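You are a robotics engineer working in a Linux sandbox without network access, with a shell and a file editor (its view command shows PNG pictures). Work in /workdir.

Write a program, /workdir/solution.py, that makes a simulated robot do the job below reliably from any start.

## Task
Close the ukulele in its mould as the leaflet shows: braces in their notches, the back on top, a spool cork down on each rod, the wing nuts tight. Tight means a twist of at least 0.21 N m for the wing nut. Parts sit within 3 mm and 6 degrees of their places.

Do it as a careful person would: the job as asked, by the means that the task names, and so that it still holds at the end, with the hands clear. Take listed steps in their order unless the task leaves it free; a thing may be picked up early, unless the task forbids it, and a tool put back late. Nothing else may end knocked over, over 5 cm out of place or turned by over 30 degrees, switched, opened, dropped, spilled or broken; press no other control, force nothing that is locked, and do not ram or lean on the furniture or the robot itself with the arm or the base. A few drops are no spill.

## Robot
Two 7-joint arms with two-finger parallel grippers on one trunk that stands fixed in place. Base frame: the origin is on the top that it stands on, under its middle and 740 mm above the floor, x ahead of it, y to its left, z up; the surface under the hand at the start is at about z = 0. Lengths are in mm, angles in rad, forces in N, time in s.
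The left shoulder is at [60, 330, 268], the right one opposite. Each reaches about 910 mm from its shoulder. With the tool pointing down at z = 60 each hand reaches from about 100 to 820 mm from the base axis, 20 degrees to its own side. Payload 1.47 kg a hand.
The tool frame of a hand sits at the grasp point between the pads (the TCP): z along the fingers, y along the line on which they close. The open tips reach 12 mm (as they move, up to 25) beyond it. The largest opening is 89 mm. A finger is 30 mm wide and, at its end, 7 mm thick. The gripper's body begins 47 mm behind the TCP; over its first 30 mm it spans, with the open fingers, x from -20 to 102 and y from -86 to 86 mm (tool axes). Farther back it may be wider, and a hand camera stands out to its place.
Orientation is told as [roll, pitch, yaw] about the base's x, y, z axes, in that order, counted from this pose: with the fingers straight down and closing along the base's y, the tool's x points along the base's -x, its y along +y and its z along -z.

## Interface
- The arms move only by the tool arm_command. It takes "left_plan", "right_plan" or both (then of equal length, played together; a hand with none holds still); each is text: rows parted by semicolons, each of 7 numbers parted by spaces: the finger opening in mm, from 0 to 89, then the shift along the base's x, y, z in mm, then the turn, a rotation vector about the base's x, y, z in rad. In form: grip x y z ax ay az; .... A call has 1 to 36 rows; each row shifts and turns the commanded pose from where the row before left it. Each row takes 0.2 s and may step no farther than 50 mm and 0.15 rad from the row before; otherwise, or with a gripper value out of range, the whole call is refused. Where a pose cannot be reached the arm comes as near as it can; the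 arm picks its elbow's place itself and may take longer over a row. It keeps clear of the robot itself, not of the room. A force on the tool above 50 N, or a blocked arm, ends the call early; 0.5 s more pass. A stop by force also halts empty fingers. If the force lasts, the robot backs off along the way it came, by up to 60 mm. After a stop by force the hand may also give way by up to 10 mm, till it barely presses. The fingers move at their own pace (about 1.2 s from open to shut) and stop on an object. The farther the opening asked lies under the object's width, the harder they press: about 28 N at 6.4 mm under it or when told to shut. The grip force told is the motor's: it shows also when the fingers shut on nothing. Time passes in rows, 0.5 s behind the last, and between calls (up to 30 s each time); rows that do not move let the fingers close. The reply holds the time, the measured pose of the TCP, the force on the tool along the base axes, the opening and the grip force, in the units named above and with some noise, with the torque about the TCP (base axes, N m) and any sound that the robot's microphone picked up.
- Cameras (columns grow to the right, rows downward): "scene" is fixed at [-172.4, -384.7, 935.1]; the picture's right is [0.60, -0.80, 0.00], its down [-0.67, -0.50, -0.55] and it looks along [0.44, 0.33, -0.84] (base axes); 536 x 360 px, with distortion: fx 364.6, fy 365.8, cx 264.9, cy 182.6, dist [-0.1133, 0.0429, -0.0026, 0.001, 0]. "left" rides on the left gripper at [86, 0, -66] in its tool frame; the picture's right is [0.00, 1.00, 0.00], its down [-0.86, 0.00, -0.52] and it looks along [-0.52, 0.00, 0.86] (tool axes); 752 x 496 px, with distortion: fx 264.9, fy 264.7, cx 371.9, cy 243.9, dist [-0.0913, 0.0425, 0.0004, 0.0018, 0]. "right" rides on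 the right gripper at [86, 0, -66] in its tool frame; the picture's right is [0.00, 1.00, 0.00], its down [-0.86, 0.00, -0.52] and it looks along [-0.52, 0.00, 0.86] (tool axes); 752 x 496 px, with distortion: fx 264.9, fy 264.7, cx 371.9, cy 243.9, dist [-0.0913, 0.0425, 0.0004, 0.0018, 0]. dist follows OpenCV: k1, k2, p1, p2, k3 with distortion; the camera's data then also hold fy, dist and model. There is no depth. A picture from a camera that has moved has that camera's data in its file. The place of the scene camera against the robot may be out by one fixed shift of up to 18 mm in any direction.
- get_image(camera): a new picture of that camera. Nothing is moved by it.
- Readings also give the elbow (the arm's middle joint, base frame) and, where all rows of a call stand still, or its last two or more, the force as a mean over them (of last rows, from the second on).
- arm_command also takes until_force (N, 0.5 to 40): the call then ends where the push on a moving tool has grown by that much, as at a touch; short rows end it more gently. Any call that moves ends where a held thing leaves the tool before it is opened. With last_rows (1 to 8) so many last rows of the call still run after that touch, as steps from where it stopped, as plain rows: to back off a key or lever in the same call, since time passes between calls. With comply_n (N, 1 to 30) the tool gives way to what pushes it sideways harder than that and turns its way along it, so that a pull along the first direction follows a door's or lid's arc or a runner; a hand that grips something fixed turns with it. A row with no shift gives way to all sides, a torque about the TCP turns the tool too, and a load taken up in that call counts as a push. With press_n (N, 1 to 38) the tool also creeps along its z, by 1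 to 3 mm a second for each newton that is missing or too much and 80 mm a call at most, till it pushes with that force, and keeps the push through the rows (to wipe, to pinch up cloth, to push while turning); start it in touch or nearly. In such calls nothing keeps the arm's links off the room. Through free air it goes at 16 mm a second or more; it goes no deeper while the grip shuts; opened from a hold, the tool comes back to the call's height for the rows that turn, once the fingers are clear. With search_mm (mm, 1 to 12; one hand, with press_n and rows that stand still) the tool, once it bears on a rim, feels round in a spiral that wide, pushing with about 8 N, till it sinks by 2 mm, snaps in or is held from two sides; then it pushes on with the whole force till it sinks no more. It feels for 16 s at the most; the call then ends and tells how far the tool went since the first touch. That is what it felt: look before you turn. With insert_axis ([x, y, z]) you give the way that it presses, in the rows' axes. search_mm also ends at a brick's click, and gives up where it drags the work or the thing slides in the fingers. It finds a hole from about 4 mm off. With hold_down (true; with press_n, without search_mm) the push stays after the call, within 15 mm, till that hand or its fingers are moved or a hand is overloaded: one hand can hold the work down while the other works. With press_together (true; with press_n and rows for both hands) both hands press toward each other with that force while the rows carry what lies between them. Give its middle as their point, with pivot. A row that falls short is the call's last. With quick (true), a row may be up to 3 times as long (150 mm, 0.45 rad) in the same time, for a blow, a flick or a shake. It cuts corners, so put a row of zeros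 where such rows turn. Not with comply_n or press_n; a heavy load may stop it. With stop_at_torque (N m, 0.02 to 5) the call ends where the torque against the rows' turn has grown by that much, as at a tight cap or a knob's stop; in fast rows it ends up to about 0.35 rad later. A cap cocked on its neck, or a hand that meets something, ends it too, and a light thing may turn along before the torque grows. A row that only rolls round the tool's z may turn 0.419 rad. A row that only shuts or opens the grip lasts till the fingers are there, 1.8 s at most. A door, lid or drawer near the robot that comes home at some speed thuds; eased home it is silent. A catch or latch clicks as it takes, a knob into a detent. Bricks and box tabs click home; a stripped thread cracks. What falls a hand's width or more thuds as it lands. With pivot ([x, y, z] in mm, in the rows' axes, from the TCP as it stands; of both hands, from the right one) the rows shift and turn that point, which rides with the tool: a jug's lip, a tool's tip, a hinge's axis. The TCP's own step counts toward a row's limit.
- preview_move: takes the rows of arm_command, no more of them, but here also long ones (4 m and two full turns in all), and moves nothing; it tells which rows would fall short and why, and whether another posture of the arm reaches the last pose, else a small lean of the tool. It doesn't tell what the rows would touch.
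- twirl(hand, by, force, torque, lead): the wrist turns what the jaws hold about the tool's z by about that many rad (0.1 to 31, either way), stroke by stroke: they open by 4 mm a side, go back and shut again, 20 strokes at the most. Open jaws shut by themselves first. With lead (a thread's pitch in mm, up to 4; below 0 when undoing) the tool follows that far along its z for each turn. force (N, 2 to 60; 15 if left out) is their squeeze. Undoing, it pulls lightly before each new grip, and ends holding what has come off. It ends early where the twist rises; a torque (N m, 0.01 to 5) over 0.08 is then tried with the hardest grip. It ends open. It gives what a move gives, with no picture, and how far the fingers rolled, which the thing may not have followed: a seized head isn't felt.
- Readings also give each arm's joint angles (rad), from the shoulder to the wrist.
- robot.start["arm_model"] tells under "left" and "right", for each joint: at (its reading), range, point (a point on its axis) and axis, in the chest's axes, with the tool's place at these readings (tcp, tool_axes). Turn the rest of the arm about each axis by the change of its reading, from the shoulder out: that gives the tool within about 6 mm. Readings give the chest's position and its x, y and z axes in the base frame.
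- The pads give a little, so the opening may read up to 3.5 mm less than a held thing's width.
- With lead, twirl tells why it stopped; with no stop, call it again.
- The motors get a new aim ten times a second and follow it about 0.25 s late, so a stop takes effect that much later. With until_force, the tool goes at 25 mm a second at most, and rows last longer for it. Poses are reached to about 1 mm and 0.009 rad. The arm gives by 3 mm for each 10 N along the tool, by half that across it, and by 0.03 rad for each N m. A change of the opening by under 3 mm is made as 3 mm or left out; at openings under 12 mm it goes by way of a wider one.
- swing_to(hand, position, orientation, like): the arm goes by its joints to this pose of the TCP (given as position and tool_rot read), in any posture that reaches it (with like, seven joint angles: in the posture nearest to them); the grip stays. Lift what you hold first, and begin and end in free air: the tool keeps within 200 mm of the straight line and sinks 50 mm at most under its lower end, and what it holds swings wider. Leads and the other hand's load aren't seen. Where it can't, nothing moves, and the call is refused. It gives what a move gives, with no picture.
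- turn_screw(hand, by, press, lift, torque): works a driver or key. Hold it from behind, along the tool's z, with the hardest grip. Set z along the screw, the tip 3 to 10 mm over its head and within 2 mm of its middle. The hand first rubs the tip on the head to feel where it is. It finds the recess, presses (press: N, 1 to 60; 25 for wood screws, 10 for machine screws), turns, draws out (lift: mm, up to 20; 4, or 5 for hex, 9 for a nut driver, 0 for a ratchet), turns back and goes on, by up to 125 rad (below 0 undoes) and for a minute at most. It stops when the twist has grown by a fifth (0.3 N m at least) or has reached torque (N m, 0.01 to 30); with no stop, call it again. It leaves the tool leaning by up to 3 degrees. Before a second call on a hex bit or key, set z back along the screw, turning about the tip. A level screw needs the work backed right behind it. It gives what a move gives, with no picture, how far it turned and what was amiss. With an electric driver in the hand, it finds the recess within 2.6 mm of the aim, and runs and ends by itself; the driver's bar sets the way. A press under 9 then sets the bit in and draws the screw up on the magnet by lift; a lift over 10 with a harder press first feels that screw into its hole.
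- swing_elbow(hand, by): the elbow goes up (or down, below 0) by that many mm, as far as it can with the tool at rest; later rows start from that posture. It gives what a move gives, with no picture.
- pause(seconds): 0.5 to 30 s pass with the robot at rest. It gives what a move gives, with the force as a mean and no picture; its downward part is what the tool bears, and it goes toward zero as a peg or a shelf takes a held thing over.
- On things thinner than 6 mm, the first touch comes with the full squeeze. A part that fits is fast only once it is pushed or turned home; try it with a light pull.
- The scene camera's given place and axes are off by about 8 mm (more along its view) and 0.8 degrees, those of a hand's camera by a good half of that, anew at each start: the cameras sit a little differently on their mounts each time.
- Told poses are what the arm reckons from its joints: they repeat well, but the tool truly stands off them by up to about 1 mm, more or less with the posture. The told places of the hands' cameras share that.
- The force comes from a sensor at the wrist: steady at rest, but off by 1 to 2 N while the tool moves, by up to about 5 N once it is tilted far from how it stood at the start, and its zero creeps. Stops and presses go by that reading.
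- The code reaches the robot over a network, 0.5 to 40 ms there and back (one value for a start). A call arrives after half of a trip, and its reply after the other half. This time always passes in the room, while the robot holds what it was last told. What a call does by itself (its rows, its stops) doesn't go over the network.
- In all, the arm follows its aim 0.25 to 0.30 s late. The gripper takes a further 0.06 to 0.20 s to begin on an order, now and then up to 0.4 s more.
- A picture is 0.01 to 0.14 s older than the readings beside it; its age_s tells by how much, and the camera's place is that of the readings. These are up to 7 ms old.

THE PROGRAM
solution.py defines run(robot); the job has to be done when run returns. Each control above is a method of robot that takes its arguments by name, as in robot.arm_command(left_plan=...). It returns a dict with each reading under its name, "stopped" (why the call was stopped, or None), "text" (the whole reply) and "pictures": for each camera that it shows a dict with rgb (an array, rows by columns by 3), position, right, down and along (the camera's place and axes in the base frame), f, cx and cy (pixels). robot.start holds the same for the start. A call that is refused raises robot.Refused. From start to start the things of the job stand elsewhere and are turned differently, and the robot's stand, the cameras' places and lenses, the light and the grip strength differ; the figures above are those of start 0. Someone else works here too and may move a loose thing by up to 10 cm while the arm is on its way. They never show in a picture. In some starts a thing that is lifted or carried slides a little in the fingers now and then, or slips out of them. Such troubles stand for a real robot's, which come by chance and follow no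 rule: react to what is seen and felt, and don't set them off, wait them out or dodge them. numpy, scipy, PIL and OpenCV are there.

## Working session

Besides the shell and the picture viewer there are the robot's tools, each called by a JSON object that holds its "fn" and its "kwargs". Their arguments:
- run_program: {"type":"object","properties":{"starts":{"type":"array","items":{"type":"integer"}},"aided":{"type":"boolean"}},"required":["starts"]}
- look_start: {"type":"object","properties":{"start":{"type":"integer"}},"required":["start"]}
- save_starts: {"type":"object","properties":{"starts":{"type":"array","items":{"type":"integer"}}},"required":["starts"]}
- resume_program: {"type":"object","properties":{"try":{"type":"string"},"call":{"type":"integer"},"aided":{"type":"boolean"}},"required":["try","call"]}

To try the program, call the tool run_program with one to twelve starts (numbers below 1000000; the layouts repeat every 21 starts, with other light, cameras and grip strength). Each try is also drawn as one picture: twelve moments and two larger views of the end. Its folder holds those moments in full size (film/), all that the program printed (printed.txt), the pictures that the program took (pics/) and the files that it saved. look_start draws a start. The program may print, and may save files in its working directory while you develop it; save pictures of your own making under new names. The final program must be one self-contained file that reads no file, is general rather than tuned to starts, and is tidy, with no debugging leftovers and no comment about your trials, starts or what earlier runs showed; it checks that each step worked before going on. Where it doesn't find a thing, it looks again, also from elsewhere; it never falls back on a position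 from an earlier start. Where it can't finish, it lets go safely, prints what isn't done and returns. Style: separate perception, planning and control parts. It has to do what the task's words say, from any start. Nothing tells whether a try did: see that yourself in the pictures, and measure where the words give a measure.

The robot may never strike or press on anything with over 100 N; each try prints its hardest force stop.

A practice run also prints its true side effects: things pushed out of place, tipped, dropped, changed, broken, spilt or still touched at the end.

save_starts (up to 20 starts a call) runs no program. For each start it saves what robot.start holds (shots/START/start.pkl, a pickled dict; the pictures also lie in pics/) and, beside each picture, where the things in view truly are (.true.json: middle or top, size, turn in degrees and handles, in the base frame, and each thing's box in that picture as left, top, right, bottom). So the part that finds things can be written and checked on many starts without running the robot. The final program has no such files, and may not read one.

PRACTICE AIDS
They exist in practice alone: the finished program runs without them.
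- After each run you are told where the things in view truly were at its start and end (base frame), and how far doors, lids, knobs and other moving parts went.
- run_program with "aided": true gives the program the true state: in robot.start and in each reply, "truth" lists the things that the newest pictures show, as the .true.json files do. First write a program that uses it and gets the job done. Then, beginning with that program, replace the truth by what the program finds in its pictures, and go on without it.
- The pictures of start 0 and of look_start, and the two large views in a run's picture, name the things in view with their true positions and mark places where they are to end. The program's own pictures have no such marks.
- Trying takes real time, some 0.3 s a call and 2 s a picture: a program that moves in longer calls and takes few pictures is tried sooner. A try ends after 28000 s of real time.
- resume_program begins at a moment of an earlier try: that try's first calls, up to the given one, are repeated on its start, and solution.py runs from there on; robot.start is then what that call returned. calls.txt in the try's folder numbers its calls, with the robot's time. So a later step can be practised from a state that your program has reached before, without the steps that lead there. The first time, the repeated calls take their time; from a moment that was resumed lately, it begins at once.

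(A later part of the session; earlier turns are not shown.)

```bash
cd /workdir; cat src/77_handling.py
```

```text
# ======================================================================================
# Control: taking parts and putting them down
# ======================================================================================

def close_on(hand, part, grasp):
    """Shuts the fingers on a part; they centre it and square it to the pads."""
    planned = inverse(grasp.tool)
    x, _, z = place(inverse(hand.pose) @ part.pose) - place(planned)
    hand.set_grip(0)
    least, most = max(grasp.width - 2.5, 1.5), grasp.width + 2
    if part.kind is NUT and part.rest != UPRIGHT:  # it may turn as the fingers shut
        least, most = 10 if grasp.use == 'stand' else 1.5, 36
    if not least < hand.opening < most:
        hand.set_grip(max(grasp.opening, round(hand.opening + 6)))
        raise Trouble(f'the fingers missed the {part.kind.name}')
    hand.held, hand.grasp = Part(part.kind, shift(x, 0, z) @ planned, part.rest), grasp


def let_go(hand):
    hand.held = None
    hand.set_grip(max(hand.grasp.opening, round(hand.opening + 9)))


def look_at_held(rig, hand):
    """Learns from a picture how the part sits in the fingers, which hide a nut; gives how sure that is."""
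    if hand.held.kind is NUT:
        return 0.0
    seen = in_fingers(hand.held, rig.look(hand))
    if seen.belief > 0.55:
        hand.held = seen
    return seen.belief


def clear_of_feet(rig, hand, target):
    """A pose beside an arm's foot is shifted along the pads, as far as the robot needs to let the tool get there."""
    away = min((place(target)[:2] - other.arm.points[0, :2] for other in rig.hands), key=norm)
    along = unit(target[:3, 0] * (1, 1, 0)) * np.sign(target[:2, 0] @ away)
    tries = [shift(*far * along) @ target for far in (0, 3, 6, 9) if norm(away) < 200]
    return next((T for T in tries if not hand.is_kept_from(shift(*-0.5 * along) @ T)), target)


def come_down(rig, hand, move):
    """Lowers the tool to a part, after a look from above and one from close by; tells whether it got there.

    It stays up if the part has gone, or if that lies so differently that the move is better planned anew."""
    part, grasp, reach = move.part, move.grasp, move.reach
    on_spot, rest = inverse(part.spot) @ reach.pose, part.rest
    hand.set_grip(grasp.opening)
    rig.go(hand, reach.joints, reach.approach)
    pictures = [rig.look(hand)]
    hand.move_to(hand.over(reach.pose, 42))
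    if not rig.sight(part, pictures + [rig.look(hand)]):
        return False
    target = part.spot @ on_spot
    leeway = (12, 0.35) if part.examined else (1, 0.03) if grasp.use == 'slide' else (4, 0.15)
    suits = is_like(target, reach.pose, *leeway) and (part.examined or part.rest == rest)
    part.examined = not suits
    step, force = (2.5, 3) if grasp.sink else (5, 4)
    if suits and hand.feel_down(clear_of_feet(rig, hand, target), 24, grasp.sink, step, force) > 4:
        raise Trouble(f'something is in the way at the {part.kind.name}')
    return suits


def pick(rig, hand, move):
    """Takes a part and lifts it; tells whether it lay as planned."""
    part, grasp = move.part, move.grasp
    if not come_down(rig, hand, move):
        return False
    if hand.touched:
        hand.withdraw((0.3 + (finger_reach(grasp.opening) - finger_reach(grasp.width)) * hand.pose[2, 2]) * Z)
    close_on(hand, part, grasp)
    rig.remove(part)
    hand.withdraw(move.reach.approach)
    if look_at_held(rig, hand) < 0.4 and part.kind in BRACES and move.delivery.seat:
        raise Trouble(f'the {part.kind.name} does not sit in the fingers as planned')
    return True


def slide(rig, hand, move):
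    """Pushes a part by its end, or presses lightly on it and draws it along; the next look shows how far it came."""
    part, dragging = move.part, move.grasp.sink > 0
    if not come_down(rig, hand, move):
        return
    if dragging != hand.touched:
        raise Trouble(f'the fingers are not at the {part.kind.name} as planned')
    way = place(move.delivery.reach.pose) - place(move.reach.pose)
    before, start = hand.pose, shift(z=-1.2 * dragging) @ hand.aim
    stopped = hand.glide(start, shift(*way) @ start, step=8, until_force=8)
    part.pose, part.examined = shift(*(place(hand.pose) - place(before))[:2]) @ part.pose, False
    rig.update_space()
    hand.withdraw(-2 * unit(way))
    hand.withdraw(move.delivery.reach.approach)
    if stopped:
        raise Trouble(f'the {part.kind.name} does not slide on')


def tool_for(hand, goal, height):
    """The tool's pose that has the held part so far above its goal."""
    return shift(z=height) @ goal @ inverse(hand.held.pose)


def lay(rig, hand, delivery):
    """Puts the held part down on the bench."""
    reach = delivery.reach
    rig.go(hand, reach.joints, reach.approach)
    hand.move_to(shift(z=30) @ reach.pose)
    hand.feel_down(reach.pose, 12, 6, step=2.5, force=2.5)
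    let_go(hand)
    rig.add(replace(delivery.laid))
    hand.withdraw(reach.approach)


def pass_on(rig, hand, delivery):
    """Holds a part out to the other hand, which takes it."""
    move, other = delivery.passed, rig.other(hand)
    other.set_grip(move.grasp.opening)
    rig.go(hand, delivery.reach.joints)
    look_at_held(rig, hand)
    hand.move_to(tool_for(hand, move.part.pose, 0))
    if not rig.swing(other, move.reach.joints):
        raise Trouble(f'no way for the {other.name} arm')
    hand.check_hold()
    offered = replace(hand.held, pose=hand.pose @ hand.held.pose, rest=move.part.rest)
    target = offered.pose @ move.grasp.tool
    try:
        if other.glide(target @ shift(z=-30), target, step=5, until_force=5):
            raise Trouble('the hands are in the way of each other')
        close_on(other, offered, move.grasp)
    except Trouble:
        other.glide(target @ shift(z=-80))
        raise
    let_go(hand)
    hand.withdraw(-80 * hand.aim[:3, 2])


def come_over_seat(rig, hand, delivery):
    """Brings the held part over its seat; gives the pose that it is to have there."""
    reach, seat = delivery.reach, delivery.seat
    goal = reach.pose @ inverse(hand.grasp.tool)
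    rig.go(hand, reach.joints, reach.approach)
    hand.move_to(tool_for(hand, goal, seat.entry + 25))
    look_at_held(rig, hand)
    return goal


def lower_onto(hand, goal, entry, force):
    """Lowers the held part toward its goal until it touches; gives how far above the goal that is."""
    return hand.feel_down(tool_for(hand, goal, 0), entry + 3, 5, step=2.5, force=force)


def asides_for(kind):
    """The small shifts to try in turn when a part meets an edge. The pads leave a brace unsure along its length."""
    if kind in BRACES:
        return np.array([(0, 0, 0), (0.9, 0, 0), (-0.9, 0, 0), (1.8, 0, 0), (-1.8, 0, 0), (0, 0.8, 0), (0, -0.8, 0),
                         (2.7, 0, 0), (-2.7, 0, 0)])
    return np.vstack([np.zeros(3), circle(1.2, count=3 if kind is SPOOL else 6)])


def insert(rig, hand, delivery):
    """Lowers the held part into its seat; where it meets an edge, it feels for the way in."""
    seat, goal = delivery.seat, come_over_seat(rig, hand, delivery)
    for aside in asides_for(seat.kind):
        aim = goal @ shift(*aside)
        high = lower_onto(hand, aim, seat.entry, 3.5)
        if not hand.touched:
            raise Trouble(f'the {seat.kind.name} meets nothing at its place')
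        if seat.kind is SPOOL and abs(high - seat.entry) < 6:
            hand.play(np.zeros((3, 6)), press_n=9, search_mm=5, insert_axis=[0, 0, -1])
            high = place(hand.pose @ hand.held.pose)[2] - place(goal)[2]
        elif 1.5 < high < seat.entry - 6:
            high = hand.feel_down(tool_for(hand, aim, 0), high, 5, step=1.5, force=7)
            if not hand.touched:
                raise Trouble(f'the {seat.kind.name} gives way in the fingers')
        if (-6 if seat.kind is SPOOL else -2.5) < high < 2.5:  # the search can push a spool up between the pads
            break
        hand.move_to(tool_for(hand, aim, max(seat.entry, high) + 4))
    else:
        raise Trouble(f'the {seat.kind.name} does not go into its place')
    let_go(hand)
    part = Part(seat.kind, goal)
    rig.add(part)
    hand.withdraw(delivery.reach.approach)
    if seat.kind is not SPOOL and not shows_in_seat(rig, hand, part):
        rig.lose(part)
        raise Trouble(f'the {seat.kind.name} has not stayed in its place')
    seat.part, seat.done = part, True


def shows_in_seat(rig, hand, part):
    """Checks a part that was felt to go home, from where the hand is and if need be from other sides."""
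    if in_seat(part, rig.look(hand)):
        return True
    views = (rig.view([hand], place(part.pose), place(part.pose) + (0, aside, 190), aside / 30) for aside in (-45, 45))
    return any(view is not None and in_seat(part, view) for view in views)


# ======================================================================================
# Control: the wing nuts
# ======================================================================================

THREAD_PITCH = 1.0
NUT_TRAVEL = 6.0  # from the rod's tip down to the spool
TIGHT = 0.44  # N m, well over the least twist that counts
NUT_STIFFNESS = 0.9  # N m for each rad that a nut turns after it has met its spool


def screw_rows(angle):
    """Rows that turn the tool clockwise, as seen from above, and follow the thread."""
    count = 1 + int(abs(angle) / 0.4)
    return np.tile((0, 0, -THREAD_PITCH * angle / (2 * math.pi), 0, 0, -angle), (count, 1)) / count


def thread_holds(hand):
    """Pulls lightly at a nut: the hand does not rise if the thread has taken it."""
    start, height = hand.aim, place(hand.pose)[2]
    hand.glide(shift(z=height + 3 - place(start)[2]) @ start)
    risen = place(hand.pose)[2] - height
    hand.glide(shift(z=height - place(start)[2]) @ start)
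    return risen < 1.2


def start_nut(rig, hand, delivery):
    """Sets the held nut on its rod and gives it half a turn, till the thread holds it."""
    goal = come_over_seat(rig, hand, delivery)
    for aside in (0, 1.5, -1.5):
        aim = goal @ shift(aside)
        high = lower_onto(hand, aim, 0, 3)
        if not -3 < high < 6:
            break
        hand.play(np.vstack([(0, 0, -0.8, 0, 0, 0), screw_rows(math.pi)]))
        if thread_holds(hand):
            hand.held = None
            delivery.seat.part = Part(NUT, shift(z=-NUT_TRAVEL) @ goal)
            rig.add(delivery.seat.part)
            return
        hand.withdraw(6 * Z)
        hand.play(screw_rows(-math.pi))
    raise Trouble('the wing nut does not take on its thread')


def tighten(hand, room, zero):
    """Turns a gripped nut on in small steps, by so many rad at most; tells whether it is tight."""
    while True:
        felt = hand.reading('ft_torque')[2] - zero
        if felt > TIGHT - 0.08:
            felt = hand.mean('ft_torque', 4)[2] - zero
        if felt > TIGHT or room < 0.03:
            return felt > TIGHT
        angle = min(room, np.clip((TIGHT + 0.02 - felt) / NUT_STIFFNESS, 0.04, 0.2))
        hand.play(screw_rows(angle))
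        room -= angle


def run_down(hand, start):
    """Turns a started nut down by its hub, half a turn at a time from the tool's pose start on, till it is tight.

    Tells whether there is a nut on the rod."""
    def turned():
        return NUT_ROLL / 2 - wrap(heading(hand.aim) - heading(start) + NUT_ROLL / 2)

    for _ in range(18):
        hand.set_grip(BY_THE_HUB.opening)
        back = np.r_[place(start) - place(hand.aim), 0, 0, min(turned(), math.pi)]
        hand.play(np.tile(back / 9, (9, 1)))
        zero = hand.reading('ft_torque')[2]
        hand.set_grip(0)
        if 4 < hand.opening < 8:
            return False
        if not 10 < hand.opening < 35:
            raise Trouble('the fingers missed the hub of the wing nut')
        before = hand.pose
        while turned() < math.pi - 0.02 and hand.play(screw_rows(math.pi - turned()), stop_at_torque=0.12):
            if tighten(hand, min(1.0, NUT_ROLL - turned()), zero):
                return True
        if hand.pose[:3, 0] @ before[:3, 0] < -0.98:  # the nut's axis lies midway between the ends of a half turn
            start = shift(*((place(before) + place(hand.pose)) / 2 - place(start))[:2] / 2) @ start
    raise Trouble('the wing nut does not get tight')


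def screw_on(rig, hand, delivery):
    """Screws the held nut onto its rod, or goes on with one that is there."""
    seat, reach = delivery.seat, delivery.reach
    start = pose(place(rig.mould @ seat.pose @ shift(z=-NUT_TRAVEL) @ BY_THE_HUB.tool), reach.pose[:3, :3])
    if hand.held:
        start_nut(rig, hand, delivery)
    else:
        hand.set_grip(BY_THE_HUB.opening)
        rig.go(hand, reach.joints, reach.approach)
        hand.move_to(shift(z=35) @ start)
        if hand.feel_down(start, 20, 0, step=4, force=4) > 2:
            raise Trouble('something is in the way at the rod')
    seat.done = run_down(hand, start)
    if seat.done:
        seat.part.pose = hand.pose @ inverse(BY_THE_HUB.tool)
        rig.update_space()
    else:
        rig.lose(seat.part)
        seat.part = None
    hand.set_grip(BY_THE_HUB.opening)
    hand.withdraw(reach.approach)
```

```bash
cd /workdir; cat src/75_rig.py
```

```text
# ======================================================================================
# Control: both arms, and looking around
# ======================================================================================

class Rig:
    """Moves the two arms over the bench and keeps what their cameras have found."""

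    def __init__(self, robot):
        readings = dict(robot.start)
        self.hands = [Hand(robot, name, readings) for name in ('right', 'left')]
        self.rng = np.random.default_rng(0)
        self.start_balls = np.vstack([hand.balls for hand in self.hands])
        self.bench = self.blank_bench()
        self.mould = None
        self.parts = []
        self.lost = []
        self.surveys = 0
        self.space = None
        self.update_space()

    def blank_bench(self):
        return Bench([hand.arm.points[0] for hand in self.hands], self.start_balls)

    def update_space(self):
        self.space = Space(self.bench.grid, self.bench.heights(self.mould, self.parts))

    def other(self, hand):
        return self.hands[hand is self.hands[0]]

    def hand_of(self, reach):
        return self.hands[reach.arm is self.hands[1].arm]

    def mover(self, hand):
        return Mover(hand.arm, hand.joints, self.space, self.other(hand).balls)

    def lone_mover(self, hand):
        """A mover that counts on the other arm to make way."""
        return Mover(hand.arm, hand.joints, self.space, self.other(hand).balls[:len(ARM_BALLS)][:FIXED_BALLS])

    def swing(self, hand, joints):
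        """Swings an arm along a free route, and finds another if it strays; tells whether it got there."""
        def follows(q):
            hand.swing(q)
            return abs(hand.joints - q).max() < 0.3

        for caution in range(4):
            route = self.mover(hand).route(hand.joints, joints, hand.tool_balls, self.rng, caution)
            try:
                if route is None or all(map(follows, route)):
                    return route is not None
            except Refusal:
                continue
        return False

    def make_way(self, hand, balls, wanted):
        """Draws an arm in, so that it keeps the wanted gap to some balls if it can."""
        def gap(q):
            own = hand.arm.all_balls(q, hand.tool_balls)[FIXED_BALLS:]
            return min(wanted, ball_gaps(own[:, :3], own[:, 3], balls[:, :3], balls[:, 3]))

        present = gap(hand.joints)
        if present >= wanted:
            return
        mover = self.mover(hand)
        options = [q for q in waiting_postures(mover) if mover.gap(q, hand.tool_balls) > 35 and gap(q) > present + 5]
        options.sort(key=lambda q: abs(q[0]) / 2 + mover.travel(hand.joints, q) / 4 - gap(q) / 20)
        for q in options[:4]:
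            if self.swing(hand, q):
                return

    def go(self, hand, joints, approach=np.zeros(3)):
        """Brings an arm into a posture; the other arm makes way for it and for its approach from there."""
        balls = hand.arm.all_balls(joints, hand.tool_balls)[FIXED_BALLS:]
        needed = [balls, balls - (*approach, 0)]
        self.make_way(self.other(hand), np.vstack(needed), 70)
        if not self.swing(hand, joints):
            on_the_way = [hand.arm.all_balls(q, hand.tool_balls) for q in np.linspace(hand.joints, joints, 6)]
            self.make_way(self.other(hand), np.vstack(needed + on_the_way), 200)
            if not self.swing(hand, joints):
                raise Trouble(f'no way for the {hand.name} arm')
        hand.up = unit(approach) if approach.any() else Z

    def back_out(self, hand):
        """Lifts a hand that is down among the things."""
        mover = self.mover(hand)
        for height in range(0, 200, 15):
            T = hand.over(hand.pose, height)
            if mover.tool_gap(T, hand.tool_balls) > 25 and place(T)[2] > 100 * hand.up[2]:
                break
        if height:
            hand.glide(T, step=10, until_force=15)

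    def look(self, hand):
        return hand.picture(self.other(hand).balls)

    def view(self, hands, target, eye, yaw):
        """Pictures a target from about the given eye, with the first hand that suits; None if none can."""
        best = None
        for rank, hand in enumerate(hands):
            mover, balls = self.lone_mover(hand), hand.tool_balls
            for cost, T in sorted(views_of(target, eye, yaw), key=lambda view: view[0]):
                if best and best[0] < cost + rank + 0.5:
                    break
                if mover.tool_gap(T, balls) > 30:
                    postures, costs = mover.postures([T], balls, margin=25)
                    costs = costs + cost + rank + 0.15 * mover.travel(hand.joints, postures)
                    if len(costs) and (not best or costs.min() < best[0]):
                        best = costs.min(), hand, postures[costs.argmin()]
        if not best:
            return None
        _, hand, joints = best
        try:
            self.go(hand, joints)
        except Trouble:
            return None
        return self.look(hand)

    def chart(self, picture, pictures):
        if picture is not None:
            pictures.append(picture)
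            self.bench.carve(picture)
            self.update_space()

    def find_the_mould(self):
        """First pictures from high up, along the bench until one shows the mould."""
        pictures = []
        for hand in self.hands:
            hand.withdraw(max(0, TALLEST + 70 - place(hand.pose)[2]) * Z)
        for turn_of, y in enumerate((-130, 150, -400, 450, 100, 650)):
            hand = self.hands[turn_of % 2]
            picture = self.view([hand], (300, y, 0), (300, y, 450), 0)
            if picture is not None and not hand.camera.mat_colour.any():
                learn_mat_colour(hand.camera, [picture])
            self.chart(picture, pictures)
            self.mould = find_mould(pictures[-2:]) if turn_of else None
            if self.mould is not None and self.confirm_mould(pictures):
                return pictures
        raise Trouble('the mould is not to be seen')

    def confirm_mould(self, pictures):
        """Finds the mould again from right above, since a far view can mistake its place."""
        for _ in range(3):
            guess = place(self.mould)
            self.chart(self.view(self.nearer_first(guess), guess, guess + (-30, 0, 430), 0), pictures)
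            self.mould = find_mould(pictures[-1:])
            if self.mould is None or norm(place(self.mould) - guess) < 25:
                break
        return self.mould is not None

    def nearer_first(self, target):
        return self.hands[::1 if target[1] < 40 else -1]

    def survey(self):
        """Pictures of the bench all round the mould."""
        pictures = []
        for target, eye, yaw in survey_plan(self.mould, self.surveys):
            self.chart(self.view(self.nearer_first(target), target, eye, yaw), pictures)
        self.surveys += 1
        return pictures

    def calibrate(self, pictures):
        """Looks at the mould from all sides to learn how each camera sits, then draws the map anew."""
        reckoned = {}
        for hand in self.hands[::-1]:
            for yaw in np.radians((90, 0, -90, 180)):
                self.chart(self.view([hand], place(self.mould), place(self.mould) + (-30, 0, 300), yaw), pictures)
            own = [picture for picture in pictures if picture.camera is hand.camera]
            learn_mat_colour(hand.camera, own)
            reckoned[hand] = calibrate(hand.camera, own, self.mould)
        nearest = reckoned[min(self.hands, key=lambda hand: norm(hand.arm.points[0] - place(self.mould)))]
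        self.mould = shift(z=-place(nearest)[2]) @ nearest
        for hand in self.hands:
            hand.camera.frame = shift(*place(self.mould) - place(reckoned[hand]))
        if np.median([agreement(MOULD, picture, self.mould) for picture in pictures[-8:]]) < 0.45:
            raise Trouble('the pictures do not agree on where the mould is')
        self.bench = self.blank_bench()
        for picture in pictures:
            self.bench.carve(picture)

    def on_mat(self, points):
        return within(self.bench.mat_outline()[:, :2], points[:, :2])

    @property
    def floor(self):
        tops = [(convex_outline(part.points), 4) for part in self.parts if part.kind is BRACE_REST]
        tops += [(convex_outline(carry(self.mould, BOARD)), BOARD_TOP)]
        for kind, outline in ((BACK, body_line(4, 2.5)), (SPOOL, circle(19, 9))):
            lids = [carry(part.pose, outline) for part in self.parts if part.kind is kind and place(part.pose)[2] > RIM]
            tops += [(lid, round(lid[0, 2], 1)) for lid in lids]
        return Floor(tops)

    def take_stock(self, kind, pictures, grid):
        """Adds the missing parts of a kind that the pictures show; a nut may also lie on the mould."""
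        def missing(like):
            return sum(part.kind is like for part in self.parts) < like.count

        before, floor = len(self.parts), self.floor
        for level in sorted({0} | {top for _, top in floor.tops if kind is NUT and top >= BOARD_TOP}):
            for part in find_parts(kind, pictures, grid, floor, level) if kind in BRACES or missing(kind) else ():
                if (missing(part.kind) and self.on_mat(place(part.pose)[None])[0]
                        and not any(overlaps(other, part) for other in self.parts)):
                    self.parts.append(part)
                    self.bench.take_out(part, pictures)
        self.update_space()
        return len(self.parts) > before

    def add(self, part):
        self.parts.append(part)
        self.update_space()

    def remove(self, part):
        self.parts.remove(part)
        self.update_space()

    def lose(self, part):
        self.remove(part)
        self.lost.append((part.kind, place(part.spot)))

    def sight(self, part, pictures):
        """Moves a known part to where new pictures show it; tells whether it is still about there."""
        pictures = [picture for picture in pictures if shows_enough(picture, part)]
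        seen = seen_again(part, pictures, self.floor) if pictures else part
        if seen is None and part.hard_to_see:
            seen, part.hard_to_see = part, False
        if seen is None:
            self.lose(part)
            return False
        part.pose, part.rest, part.belief = seen.pose, seen.rest, seen.belief
        self.update_space()
        return True

    def look_for(self, kind, near=None):
        """Looks for a missing part round where it was last, or all over the bench; tells whether it is found."""
        if near is None:
            return self.take_stock(kind, self.survey(), self.work_area)
        pictures, first = [], self.rng.uniform(0, 2 * math.pi)
        for yaw in first + np.arange(4) * math.pi / 2:
            eye = near * (1, 1, 0) + carry(turn(Z, yaw), (80, 0, 320))
            self.chart(self.view(self.nearer_first(near), near, eye, yaw), pictures)
            if len(pictures) > 1 and self.take_stock(kind, pictures, around(near, 280, 2)):
                return True
        return False

    def find_lost_parts(self):
        """One that is found just where it was missed is only hard to see from close by."""
        while self.lost:
            kind, near = self.lost.pop()
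            if self.look_for(kind, near):
                self.parts[-1].hard_to_see = norm(place(self.parts[-1].spot) - near) < 5

    @property
    def work_area(self):
        y = place(self.mould)[1]
        return Grid((-60, y - 520), (760, y + 480), 2)

    def explore(self):
        pictures = self.find_the_mould()
        pictures += self.survey()
        self.calibrate(pictures)
        for kind in (BRACE_REST, BRACES[0], BACK, SPOOL, NUT):
            self.take_stock(kind, pictures, self.work_area)
```

```bash
cd /workdir; cat src/66_moves.py
```

```text
# ======================================================================================
# Planning: moves of parts
# ======================================================================================

@dataclass(eq=False)
class Reach:
    """A pose of an arm's tool, the shift from there to where it comes in, and its posture at that point."""
    arm: Arm
    pose: np.ndarray
    approach: np.ndarray
    joints: np.ndarray
    cost: float


@dataclass(eq=False)
class Delivery:
    """Where a held part goes: into a seat, down on the bench as the part `laid`, or to the other hand's move."""
    reach: Reach
    cost: float
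    seat: Seat = None
    laid: Part = None
    passed: 'Move' = None


@dataclass(eq=False)
class Move:
    """Taking a part and delivering it."""
    part: Part
    grasp: Grasp
    reach: Reach
    delivery: Delivery
    cost: float


def cheapest(options, work_out, patience, most=200):
    """Works out options, each with its least cost, from the cheapest on, till some have worked."""
    found = []
    for least, option in sorted(options, key=lambda option: option[0])[:most]:
        if not np.isfinite(least) or len(found) >= patience or any(least > result.cost for result in found):
            break
        result = work_out(least, option)
        if result is not None:
            found.append(result)
    return min(found, key=lambda result: result.cost, default=None)


def remembered(method):
    """Makes a planner work each answer out only once."""
    def recall(self, *arguments):
        if (method, arguments) not in self.memory:
            self.memory[method, arguments] = method(self, *arguments)
        return self.memory[method, arguments]
    return recall


class Planner:
    """Chooses the hand, the grasp and the postures that bring a part toward one of the open seats."""

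    RELAY_COST = 3.0

    def __init__(self, movers, mould, floor, seats, on_mat, shunned):
        self.movers, self.mould, self.floor, self.seats, self.shunned = movers, mould, floor, seats, shunned
        self.space, self.on_mat = movers[0].space, on_mat
        self.fixed = np.unique(np.vstack([mover.others for mover in movers]), axis=0)
        self.guards = np.array([(*mover.arm.points[0, :2] + (x, 0), *size) for mover in movers for x, *size in FOOT_GUARD])
        self.depots = self.open_spots()
        self.memory = {}

    def open_spots(self):
        """Frames on the mat, well apart, with much room round them, and a cost for each."""
        spots = around(place(self.mould), 450, 10).at(0).reshape(-1, 3)
        spots = spots[self.on_mat(spots) & (spots[:, 0] > 60)]
        spots = spots[norm(carry(inverse(self.mould), spots)[:, None, :2] - RODS).min(1) > 105]
        room, high_room = self.space.clearance(spots + Z), self.space.clearance(spots + 60 * Z)
        from_robot = np.min([norm(spots[:, :2] - foot[:2]) - radius for foot, radius in
                             [(CAMERA_POST[0], 130)] + [(mover.arm.points[0], 260) for mover in self.movers]], 0)
        costs = (np.maximum(55 - room, 0) / 25 + np.maximum(120 - high_room, 0) / 60 + np.maximum(-from_robot, 0) / 40
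                 + norm(spots - place(self.mould)) / 1000)
        kept = []
        for i in np.argsort(np.where(room > 32, costs, np.inf))[:1500]:
            if room[i] > 32 and len(kept) < 24 and all(norm(spots[i] - spots[j]) > 40 for j in kept):
                kept.append(i)
        return [(costs[i], pose(spots[i]) @ turn(Z, yaw)) for i in kept for yaw in np.radians(range(0, 360, 30))]

    def guard_gap(self, poses):
        """The gap between the tool, at each pose, and the guards round the arms' feet."""
        points = carry_each(poses, SWEPT_TOOL[:, :3])[..., None, :]
        radius, low, high = self.guards[:, 2:].T
        out = norm(points[..., :2] - self.guards[:, :2]) - radius
        over = np.maximum(points[..., 2] - high, low - points[..., 2])
        return (np.hypot(out.clip(0), over.clip(0)) + np.maximum(out, over).clip(max=0) - SWEPT_TOOL[:, 3:]).min((1, 2))

    def tightness(self, poses, opening, blades=True):
        """A cost for little room round the tool at each pose; infinite where there is none."""
        balls, gap = tool_balls(opening), self.movers[0].tool_gap
        body = balls[balls[:, 3] > BLADE]
        to_robot = ball_gaps(carry_each(poses, body[:, :3]), body[:, 3], self.fixed[:, :3], self.fixed[:, 3])
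        tips = gap(poses, balls[balls[:, 3] <= BLADE]) if blades else 5
        return (np.interp(np.minimum(gap(poses, body), to_robot - 6), (-2, 6, 25), (5, 1.5, 0), left=np.inf)
                + np.interp(tips, (0.3, 1.5, 4), (2, 0.7, 0), left=np.inf)
                + np.interp(self.guard_gap(poses), (-4, 7, 16), (7, 1.5, 0), left=np.inf))

    def distrust(self, mover, poses):
        """A cost for each pose that is like one at which this arm has failed before."""
        cost = np.zeros(len(poses))
        for tried in self.shunned:
            near = norm(poses[:, :3, 3] - place(tried.pose)) < 30
            squared_angle = 3 - (poses[:, :3, :3] * tried.pose[:3, :3]).sum((1, 2))
            cost += (tried.arm is mover.arm) * near * (0.3 + 2.5 * np.exp(-squared_angle / 0.1))
        return cost

    def way_in(self, T, opening):
        """The direction from which the tool best comes to a pose, and what that adds to the cost.

        It comes from above, or beside an arm's foot aslant, along the pads."""
        ways = []
        for slant in (0, 0.4, -0.4, 0.8, -0.8):
            way = spin(T[:3, 1], slant) @ Z
            poses = np.array([shift(*far * way) @ T for far in (0, 12, 25, 40, 60, 80, 105, 130)])
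            costs = self.tightness(poses, opening)
            grazing = np.interp(self.guard_gap(poses[3:]).min(), (8, 20), (2, 0))
            ways.append((costs.max() - costs[0] + grazing + abs(slant), way))
            if ways[0][0] < 0.4:
                break
        return min(ways, key=lambda way: way[0])

    def reach(self, mover, T, balls, cost, roll=0.0, way=Z):
        """The best way for an arm to come to a pose along a straight line, or None."""
        hovers = np.array([90, 130, 180, 240, 300] if way[2] > 0.99 else [90, 130])
        gaps = np.minimum(mover.tool_gap(np.array([shift(*far * way) @ T for far in hovers]), balls), 26)
        for hover in sorted({hovers[gaps.argmax()], hovers[0]}, reverse=True):
            path = [shift(*far * way) @ T for far in np.linspace(hover, 0, 2 + hover // 60)]
            postures, costs = mover.postures(path, balls[:len(OPEN_TOOL)], roll)
            if len(costs):
                costs = costs + 0.05 * mover.travel(mover.joints, postures) + (26 - gaps[hovers == hover][0]) / 10
                return Reach(mover.arm, T, hover * way, postures[costs.argmin()], cost + costs.min())
        return None

    @remembered
    def into_seat(self, mover, kind, grasp):
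        """The best seat for a part in that grasp. Over a nut's seat the tool needs room to turn."""
        rolls = np.linspace(0, NUT_ROLL, 9) if kind is NUT else np.zeros(1)
        options = []
        for seat in self.seats:
            for yaw in seat.yaws if seat.kind is kind else ():
                T = self.mould @ seat.pose @ turn(Z, yaw) @ grasp.tool
                poses = np.array([shift(z=-12 * (kind is NUT)) @ T @ turn(Z, roll) for roll in rolls])
                cost = self.tightness(poses, (BY_THE_HUB if kind is NUT else grasp).opening, blades=kind is not NUT).max()
                far = max(norm(place(T) - mover.arm.points[0]) - 450, 0)
                options.append((cost + far / 300 + self.distrust(mover, T[None])[0], (seat, T)))

        def work_out(cost, option):
            reach = self.reach(mover, option[1], laden_balls(kind, grasp, grasp.width), cost, rolls[-1])
            return reach and Delivery(reach, reach.cost, seat=option[0])

        return cheapest(options, work_out, 8)

    @remembered
    def from_depot(self, kind, rest, index, relays):
        return self.move(Part(kind, self.depots[index][1] @ kind.rests[rest], rest), relays, patience=2)

    @remembered
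    def onto_bench(self, mover, kind, rest, grasp, relays, side):
        """The best open spot to put a part down on, from which it can go on with so many more relays.

        It is better not carried over the mould, but left on the side (of y) that it comes from."""
        touching, rest = landing(kind, rest, grasp)
        outline = part_balls(Part(kind, kind.rests[rest]))[:, :3] * (1, 1, 0)
        costs, frames = (np.array(column) for column in zip(*self.depots))
        room = self.space.clearance(carry_each(frames, outline)).min(1)
        poses = frames @ touching @ grasp.tool
        wrist = norm((poses[:, :3, 3] - 200 * poses[:, :3, 2] - mover.arm.points[0])[:, :2])
        costs = (costs + np.where(room > 15, np.maximum(35 - room, 0) / 20, np.inf) + abs(wrist - 380) / 250
                 + self.tightness(poses, grasp.opening) + self.distrust(mover, poses)
                 + 0.6 * (side * (frames[:, 1, 3] - place(self.mould)[1]) < 0))

        def work_out(cost, index):
            reach = self.reach(mover, poses[index], laden_balls(kind, grasp, grasp.width), cost)
            onward = reach and self.from_depot(kind, rest, index, relays)
            return onward and Delivery(reach, reach.cost / 2 + onward.cost + self.RELAY_COST, laid=onward.part)

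        return cheapest(zip(costs, range(len(costs))), work_out, 3, 60)

    @remembered
    def to_other_hand(self, mover, kind, grasp):
        """Where both hands can meet, each leaning away from the other, to pass a brace on."""
        other = self.movers[mover is self.movers[0]]
        balls, options = laden_balls(kind, grasp, grasp.width), []
        for spot, yaw, taken in itertools.product(corners((220, 300, 380), range(-160, 161, 80), (140, 210, 290)),
                                                  (0, math.pi), receiving_grasps(kind, grasp)):
            for roll in np.radians((45, 135, 225, 315)):
                T = pose(spot) @ turn(Z, yaw) @ turn(X, roll)
                ways = [(T @ g.tool)[:3, 2] * (1, np.sign(m.arm.points[0, 1]), 1) for g, m in ((grasp, mover), (taken, other))]
                if np.max(ways, 0)[1:].max() < 0:
                    cost = spot[2] / 200 + abs(spot[1]) / 200 + np.maximum(60 - self.space.clearance(spot * (1, 1, 0)), 0) / 60
                    options.append((cost, (T, taken)))

        def work_out(cost, option):
            T, taken = option
            if min(mover.tool_gap(T @ grasp.tool, balls), mover.tool_gap(T @ taken.tool, OPEN_TOOL)) < 30:
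                return None
            postures, costs = mover.postures([T @ grasp.tool], balls, margin=25)
            if not len(costs):
                return None
            offer = Reach(mover.arm, T @ grasp.tool, np.zeros(3), postures[0], cost + costs[0])
            beside = Mover(other.arm, other.joints, self.space, mover.arm.all_balls(offer.joints, tool_balls(grasp.width)))
            postures, costs = beside.postures([T @ taken.tool @ shift(z=-z) for z in (80, 40, 0)],
                                              tool_balls(taken.opening), margin=4)
            onward = len(costs) and self.onto_bench(other, kind, UPRIGHT, taken, 0, 0)
            if not onward:
                return None
            reach = Reach(other.arm, T @ taken.tool, -80 * (T @ taken.tool)[:3, 2], postures[0], costs[0])
            passed = Move(Part(kind, T), taken, reach, onward, reach.cost + onward.cost)
            return Delivery(offer, offer.cost + passed.cost, passed=passed)

        return cheapest(options, work_out, 3)

    def deliver(self, mover, part, grasp, relays):
        """The best delivery for a part in a grasp; with relays it is put down so many times on its way."""
        if not relays:
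            return self.into_seat(mover, part.kind, grasp)
        if relays == 1 and grasp.use == 'pass':
            return self.to_other_hand(mover, part.kind, grasp)
        side = np.sign(place(part.pose)[1] - place(self.mould)[1])
        return self.onto_bench(mover, part.kind, part.rest, grasp, relays - 1, side)

    def move(self, part, relays, patience=5):
        """The best move for a part, with so many relays, or None."""
        uses = ({'seat'} if not relays else {'stand', 'pass'} if relays == 1 and part.rest else {'seat', 'carry', 'pass'})
        grasps = [grasp for grasp in grasps_of(part.kind, part.rest) if grasp.use in uses]
        yaws = np.radians(range(0, 360, 15)) if part.kind is SPOOL and part.rest == UPRIGHT else [0]
        options = []
        for opening in {grasp.opening for grasp in grasps}:
            group = [(grasp, yaw) for grasp in grasps if grasp.opening == opening for yaw in yaws]
            poses = np.array([part.pose @ turn(Z, yaw) @ grasp.tool for grasp, yaw in group])
            costs = self.tightness(poses, opening)
            options += [(grasp.cost + cost, (mover, grasp, T)) for mover in self.movers
                        for (grasp, _), T, cost in zip(group, poses, costs + self.distrust(mover, poses))
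                        if norm(place(T) - 200 * T[:3, 2] - mover.arm.points[0]) < 760]

        def work_out(cost, option):
            mover, grasp, T = option
            detour, way = self.way_in(T, grasp.opening)
            balls = laden_balls(part.kind, grasp, grasp.opening)
            reach = self.reach(mover, T, balls, cost + detour, way=way) if np.isfinite(detour) else None
            delivery = reach and self.deliver(mover, part, grasp, relays)
            return delivery and Move(part, grasp, reach, delivery, reach.cost + delivery.cost)

        return cheapest(options, work_out, 2 if relays else patience)

    def in_the_way(self, part, points, margin):
        """Whether something other than a brace itself stands within a margin of any of the points."""
        beside = (abs(carry(inverse(part.spot), points)[:, :2]) > (part.kind.length / 2 + 8, 11)).any(1)
        return bool((self.space.clearance(points[beside]) < margin).any())

    def can_slide(self, part, offset):
        """Whether a brace stays on the mat and meets nothing as it slides."""
        line = part_balls(part)[:, :3] * (1, 1, 0) + 2 * Z
        swept = np.vstack([line + share * offset for share in np.linspace(0, 1, 20)])
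        return (ball_gaps(swept, np.zeros(len(swept)), self.fixed[:, :3], self.fixed[:, 3]) > 10
                and self.on_mat(swept).all() and not self.in_the_way(part, swept, 2.5))

    def slide(self, part, relays):
        """The best way to slide a brace out of a narrow place, to where it can go on with so many more relays.

        It goes along itself or along the board's edge, or a little to a side."""
        to_edge = np.clip(wrap(heading(self.mould) - heading(part.spot), math.pi / 2), -0.12, 0.12)
        ways = [carry(turn(Z, slant), sign * length * X) for slant in (0, to_edge) for sign in (1, -1) for length in (60, 130, 200)]
        settled, options = self.floor.level_spot(part.spot) @ part.kind.rests[part.rest], []
        for way in ways + [30 * Y, -30 * Y] * part.rest:
            offset = part.spot[:3, :3] @ way * (1, 1, 0)
            there = Part(part.kind, shift(*offset) @ settled, part.rest)
            onward = self.can_slide(part, offset) and self.move(there, relays, patience=2)
            for grasp in slides_of(part.kind, part.rest, np.sign(way[0])) if onward else ():
                poses = np.array([shift(*share * offset) @ settled @ grasp.tool for share in np.linspace(0, 1, 15)])
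                tips = np.vstack([carry(T, corners((-16.5, -5, 5, 16.5), (-7, 7), (finger_reach(0),))) for T in poses])
                if (tips[:, 2] > self.floor.height(tips) + 1.5).all() and not self.in_the_way(part, tips, 0.3):
                    room = self.tightness(poses, 0, blades=False).max()
                    cost = grasp.cost + onward.cost + norm(way) / 150 + room
                    options += [(cost + self.distrust(mover, poses[:1])[0], (mover, grasp, poses, there))
                                for mover in self.movers]

        def work_out(cost, option):
            mover, grasp, poses, there = option
            hover = 90 * Z
            path = [shift(*hover) @ poses[0], *poses[::7], shift(*hover) @ poses[-1]]
            postures, costs = mover.postures(path, tool_balls(0))
            if not len(costs):
                return None
            start, end = (Reach(mover.arm, T, hover, postures[0], costs[0]) for T in (poses[0], poses[-1]))
            return Move(part, grasp, start, Delivery(end, cost, laid=there), cost + costs[0] + self.RELAY_COST / 2)

        return cheapest(options, work_out, 4)

    def best_move(self, parts, least_relays=0):
        """The cheapest move for any of the parts, or None. More relays are tried only if that is dear."""
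        best = None
        for relays, part in itertools.product(range(least_relays, 3), parts):
            if best is None or best.cost > 2.5 + (self.RELAY_COST + 2) * relays:
                moves = [best, self.move(part, relays), relays and part.kind in BRACES and self.slide(part, relays - 1)]
                best = min(filter(None, moves), key=lambda move: move.cost, default=None)
        return best
```

```bash
cd /workdir; cat src/50_find.py src/52_check.py
```

```text
# ======================================================================================
# Perception: the mould and the parts
# ======================================================================================

BOARD_COLOUR = ((0.55, 1.5), (-0.3, 0.15), (-2, 1))


def learn_mat_colour(camera, pictures):
    """The mat is the bluest colour that fills much of the pictures."""
    log = np.log(np.concatenate([cv2.blur(p.rgb, (4, 4))[::4, ::4][p.clear[::4, ::4] > 0] for p in pictures]) + 12.0)
    blue = log[:, 2] - log[:, 0]
    counts, bins = np.histogram(blue, np.arange(-0.5, 1, 0.01))
    counts = gaussian_filter1d(counts / len(blue), 2)
    peaks = np.flatnonzero((counts > 0.005) & (counts >= np.maximum(np.roll(counts, 1), np.roll(counts, -1))))
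    camera.mat_colour = np.median(log[abs(blue - bins[peaks[-1]]) < 0.04], 0)
    for picture in pictures:
        picture.develop()


def peaks_of(score, least, apart, most):
    """The cells of the highest local maxima."""
    tops = np.argwhere((score > least) & (score >= cv2.dilate(score, np.ones((apart, apart), np.uint8))))
    kept = []
    for cell in tops[np.argsort(-score[tuple(tops.T)])][:200]:
        if len(kept) < most and all(abs(cell - other).max() > apart / 2 for other in kept):
            kept.append(cell)
    return [tuple(cell) for cell in kept]


def outline_matches(likeness, seen, grid, outline, yaws, rim, least, most):
    """Places where an outline, filled, covers the colour while a rim around it doesn't.

    Gives (score, spot) pairs; a perfect match scores 1."""
    reach = int((norm(outline).max() + rim) / grid.step) + 2
    margin = 2 * int(rim / grid.step) + 1
    best, best_yaw = np.zeros(grid.shape, np.float32), np.zeros(grid.shape)
    for yaw in yaws:
        inside = np.zeros((2 * reach + 1,) * 2, np.uint8)
        corners_at = carry(turn(Z, yaw), outline)[:, 1::-1] / grid.step + reach
        cv2.fillPoly(inside, [np.rint(corners_at * 16).astype(np.int32)], 1, shift=4)
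        around = cv2.dilate(inside, cv2.getStructuringElement(cv2.MORPH_ELLIPSE, (margin, margin))) - inside
        kernel = (inside / inside.sum() - around / around.sum()).astype(np.float32)
        score = cv2.filter2D(likeness + np.float32(0.3) * ~seen, -1, kernel, borderType=cv2.BORDER_REPLICATE)
        best_yaw[score > best], best = yaw, np.maximum(best, score)
    return [(best[cell], shift(*grid.xy[cell]) @ turn(Z, best_yaw[cell]))
            for cell in peaks_of(best, least, 2 * int(12 / grid.step) + 1, most)]


def around(xy, radius, step):
    return Grid(np.array(xy[:2]) - radius, np.array(xy[:2]) + radius, step)


def find_mould(pictures):
    """The mould's pose, roughly, or None."""
    outline = np.array([(-112, -155, 0), (-112, 155, 0), (112, 155, 0), (112, -155, 0)], float)
    best, least = None, 0.5
    for picture in pictures:
        grid = around(place(picture.pose), 600, 5)
        likeness, seen = picture.likeness(BOARD_COLOUR, grid.at(BOARD_TOP))
        for _, spot in outline_matches(likeness, seen, grid, outline, np.radians(range(0, 180, 5)), 25, 0.35, 2):
            for guess in (spot, spot @ turn(Z, math.pi)):
                T = guess @ twist(fit(MOULD, [picture], lambda v, p: inverse(p.pose) @ guess @ twist(v),
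                                      (15, 15, 8, 0.01, 0.01, 0.1), (14, 10, 6, 4, 2, 2)))
                belief = agreement(Shape([], WARM, MOULD.lines), picture, T)
                if belief > least:
                    best, least = shift(*place(T)[:2]) @ turn(Z, heading(T)), belief
    return best


def calibrate(camera, pictures, mould):
    """Fits a camera's place on its hand and the mould's pose, as that hand reckons it.

    The fingers tell best where the camera sits, and the mould from several sides which way it looks."""
    tips = shift(z=finger_reach(pictures[0].opening))

    def mount(v):
        return tips @ twist(v) @ inverse(tips) @ camera.mount

    def fit_to_mould(spread, reaches):
        v = fit(MOULD, pictures, lambda v, p: inverse(p.tool @ mount(v[4:])) @ mould @ shift(*v[:3]) @ turn(Z, v[3]),
                spread, reaches)
        return mount(v[4:]), mould @ shift(*v[:3]) @ turn(Z, v[3])

    camera.mount, mould = fit_to_mould((6, 6, 0.01, 0.03, 3, 3, 5, 0.007, 0.007, 0.007), (14, 10, 6, 4, 3, 2))
    camera.mount = mount(fit(fingers(pictures[0].opening), [picture.with_fingers() for picture in pictures],
                             lambda v, p: inverse(mount(v)), (2, 2, 2, 1e-4, 1e-4, 1e-4), (6, 4, 3, 2, 2)))
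    camera.mount, mould = fit_to_mould((2, 2, 2, 0.005, 0.003, 0.003, 0.003, 0.005, 0.005, 0.005), (4, 3, 2, 2))
    for picture in pictures:
        picture.develop()
    return mould


class Floor:
    """The mat and the flat tops over it, each an outline with its height, from the lowest up."""

    def __init__(self, tops=()):
        self.tops = [(outline[:, :2].astype(np.float32), height) for outline, height in tops]

    def height(self, points):
        height = np.zeros(len(points))
        for outline, top in self.tops:
            height[[cv2.pointPolygonTest(outline, xy, False) > 0 for xy in points[:, :2].tolist()]] = top
        return height

    def level_spot(self, near):
        """The level frame on the top that lies under a pose."""
        return shift(*place(near)[:2], self.height(place(near)[None])[0]) @ turn(Z, heading(near))

    def spot(self, kind, near):
        """The frame under a part that has settled about there; a brace may lean from one top to another."""
        if kind not in BRACES:
            return self.level_spot(near)
        level = shift(*place(near)[:2]) @ turn(Z, heading(near))
        run = np.linspace(0.5, kind.length / 2, 40)
        behind, ahead = (self.height(carry(level, side * run[:, None] * X)) for side in (-1, 1))
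        slopes = (ahead - behind[:, None]) / (run + run[:, None])
        middles = behind[:, None] + slopes * run[:, None]
        return level @ shift(z=middles.max()) @ turn(Y, -math.atan(slopes.flat[middles.argmax()]))


def refine(part, pictures, floor, reaches=(8, 5, 3, 2, 2)):
    """Moves a lying part to where the pictures show it."""
    kind, rest = part.kind, part.kind.rests[part.rest]
    spread = (8, 8, 0.5, 0.04, 0.015, 0.2) if kind in BRACES else (8, 8, 0.4, 0.01, 0.01, 0.3)
    for stage in (reaches[:-2], reaches[-2:]):
        spot = floor.spot(kind, part.spot)
        values = fit(kind.shape, pictures, lambda v, p: inverse(p.pose) @ spot @ twist(v) @ rest, spread, stage)
        part.pose = spot @ twist(values) @ rest
    part.belief = np.mean([agreement(kind.shape, picture, part.pose) for picture in pictures]) - kind.doubts[part.rest]
    if kind in BRACES:  # a lean to one side is hard to tell, and the pads take it out anyway
        part.pose = part.pose @ turn(X, -values[3])
    return part


def seen_from_above(pictures, colour, points):
    """How well the pictures fit a colour at some points, and whether any shows them; steep views count most."""
    total = weights = 0.0
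    for picture in pictures:
        likeness, seen = picture.likeness(colour, points)
        weight = seen * unit(place(picture.pose) - points)[..., 2] ** 12
        total, weights = total + weight * likeness, weights + weight
    return (total / np.maximum(weights, 1e-9)).astype(np.float32), weights > 0


def best_views(pictures, points, count):
    """The nearest and steepest pictures that show the points, taken from different places."""
    def merit(picture):
        sight = place(picture.pose) - points.mean(0)
        return picture.shows(picture.project(points)).mean() ** 3 * unit(sight)[2] ** 3 / norm(sight)

    views = []
    for picture in sorted((picture for picture in pictures if merit(picture) > 0), key=merit, reverse=True):
        if all(norm(place(picture.pose) - place(view.pose)) > 40 for view in views):
            views.append(picture)
    return views[:count]


def brace_at(spot, pictures, height, kinds, lengths):
    """The kind of brace that fits a pale bar best, its spot (at most so many lengths away), and a score."""
    run, matches = np.arange(-200.0, 201.0), []
    lines = [spot @ turn(Z, yaw) @ shift(0, side) for yaw in np.radians((-3, -1.5, 0, 1.5, 3)) for side in (-1.5, 0, 1.5)]
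    (pale, shown), (left, _), (right, _) = (
        seen_from_above(pictures, BRACES[0].colour, np.array([carry(line, run[:, None] * X + (0, side, height))
                                                              for line in lines])) for side in (0, 9, -9))
    profiles = np.where(shown, np.clip(3 * (pale - np.minimum(left, right)) - 1, -1, 1), -0.3)
    for (line, profile), kind in itertools.product(zip(lines, profiles), kinds):
        scores = np.convolve(profile, np.ones(int(kind.length)), 'same') * (abs(run) < lengths * kind.length)
        matches.append((kind, line @ shift(run[scores.argmax()]), scores.max()))
    return max(matches, key=lambda match: match[2])


def guesses_in(pictures, kind, grid, level, allowed):
    """For each likely place of such a part on a top of that level, its score and the ways it may lie there."""
    def matches(height, outline, yaws, rim, least):
        likeness, seen = seen_from_above(pictures, kind.colour, grid.at(level + height))
        return [(min(1, score / least / 2), spot) for score, spot in
                outline_matches(likeness, seen, grid, outline, np.radians(yaws), rim, least, 30) if allowed(place(spot))]

    if kind in BRACES:
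        bar = convex_outline(corners((-40, 40), (-2.5, 2.5), (0,)))
        bars = [brace_at(spot, pictures, level + 12, BRACES, 0.5) for _, spot in matches(12, bar, range(0, 180, 4), 9, 0.25)]
        return [(score / like.length, [Part(like, spot @ rest, i) for i, rest in enumerate(like.rests)])
                for like, spot, score in sorted(bars, key=lambda bar: -bar[2]) if score > 0.5 * like.length]
    if kind is BRACE_REST:
        found, yaws = matches(4, convex_outline(kind.points), range(0, 180, 2), 14, 0.3)[:2], [0]
    elif kind is BACK:
        found, yaws = matches(2, body_line(4, 0), range(0, 360, 6), 16, 0.35)[:2], [0, 180]
    elif kind is SPOOL:
        found, yaws = matches(14, circle(17), [0], 12, 0.4)[:10], range(0, 180, 30)
    else:
        found, yaws = matches(7, circle(14), [0], 12, 0.13)[:10], range(0, 360, 30)
    return [(score, [Part(kind, spot @ turn(Z, math.radians(yaw)) @ rest, i) for i, rest in enumerate(kind.rests)
                     for yaw in (yaws[:1] if kind is SPOOL and not i else yaws)]) for score, spot in found]


def overlaps(a, b):
    """Whether two findings stand for the same part."""
    if a.kind in BRACES and b.kind in BRACES:
        along, across = abs(carry(inverse(a.spot), place(b.spot))[:2])
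        return along < a.kind.length / 2 + 30 and across < 8 and abs(a.spot[:3, 0] @ b.spot[:3, 0]) > 0.97
    return a.kind is b.kind and norm(place(a.pose) - place(b.pose)) < a.kind.length / 2


def find_parts(kind, pictures, grid, floor, level):
    """The parts of a kind (of any length, for braces) within a grid and on tops of about that level, surest first."""
    def allowed(point):
        return abs(floor.height(point[None])[0] - level) < 5

    found = []
    for score, guesses in guesses_in(pictures, kind, grid, level, allowed):
        if any(overlaps(part, guesses[0]) for part in found):
            continue
        views = best_views(pictures, guesses[0].points + level * Z, 4)
        if not views:
            continue
        guesses = sorted((refine(guess, views[:3], floor, (6, 4, 2)) for guess in guesses), key=lambda g: -g.belief)
        views = sorted(views, key=lambda view: -agreement(guesses[0].kind.shape, view, guesses[0].pose))[:3]
        part = max((refine(guess, views, floor, (4, 3, 2, 2)) for guess in guesses[:4]), key=lambda g: g.belief)
        part.belief *= score
        if kind is BRACE_REST:
            part.pose = floor.level_spot(part.pose)
        if part.belief > 0.5 and not any(overlaps(other, part) for other in found):
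            found.append(part)
    return sorted(found, key=lambda part: -part.belief)


# ======================================================================================
# Perception: closer looks
# ======================================================================================

def shows_enough(picture, part):
    return picture.shows(picture.project(part.points)).mean() > 0.3


def seen_again(part, pictures, floor):
    """A lying part as close pictures show it, or None if it has gone.

    A nut may well lie otherwise than thought, and a brace elsewhere along its length."""
    seen, here, least = refine(refine(replace(part), pictures[:1], floor), pictures, floor), place(part.spot), 0.35
    if part.kind is NUT:
        for other in find_parts(NUT, pictures, around(here, 45, 1), floor, here[2]):
            refine(other, pictures, floor, (3, 2, 2))
            if norm(place(other.spot) - here) < 25 and other.belief > seen.belief + 0.02:
                seen = other
    elif part.kind in BRACES:
        rest, least = part.kind.rests[part.rest], 0.6
        spot = brace_at(seen.spot, pictures, 2 * place(rest)[2], [part.kind], 0.8)[1]
        other = refine(replace(part, pose=spot @ rest), pictures, floor)
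        if other.belief > seen.belief - 0.03:
            seen = other
    return seen if seen.belief > least and agreement(part.kind.shape, pictures[-1], seen.pose) > 0.3 else None


def in_fingers(held, picture):
    """The held part as a picture shows it; it may have slid and swivelled between the pads."""
    pads = shift(z=finger_reach(picture.opening) - 5)
    from_tool = inverse(picture.camera.mount)

    def slid(start, v):
        return pads @ twist((v[0], v[1], v[2], 0, v[3], 0)) @ inverse(pads) @ start

    def found_from(x):
        start = shift(x) @ held.pose
        T = slid(start, fit(held.kind.shape, [picture], lambda v, p: from_tool @ slid(start, v),
                            (2, 0.2, 0.5, 0.012), (10, 7, 5, 3, 3)))
        return replace(held, pose=T, belief=agreement(held.kind.shape, picture, picture.pose @ from_tool @ T))

    return max(map(found_from, (0, -3, 3, -7, 7)), key=lambda part: part.belief - norm(place(part.pose) - place(held.pose)) / 100)


def in_seat(part, picture):
    """Whether a picture bears out that a part sits about where it was put. A notch that is left empty shows dark."""
    values = fit(part.kind.shape, [picture], lambda v, p: inverse(p.pose) @ part.pose @ twist(v),
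                 (0.7, 0.7, 0.5, 0.003, 0.003, 0.01), (4, 3, 2))
    T = part.pose @ twist(values)
    if part.kind not in BRACES:
        return agreement(part.kind.shape, picture, T) > 0.5
    top = np.linspace(-X, X, 60) * (part.kind.length / 2 - 4) + 6.5 * Z
    pixels = picture.project(carry(T, top))
    light = picture.colours(pixels)[:, 1]
    return picture.shows(pixels).all() and light.min() > np.median(light) - 0.6 and agreement(part.kind.shape, picture, T) > 0.3
```

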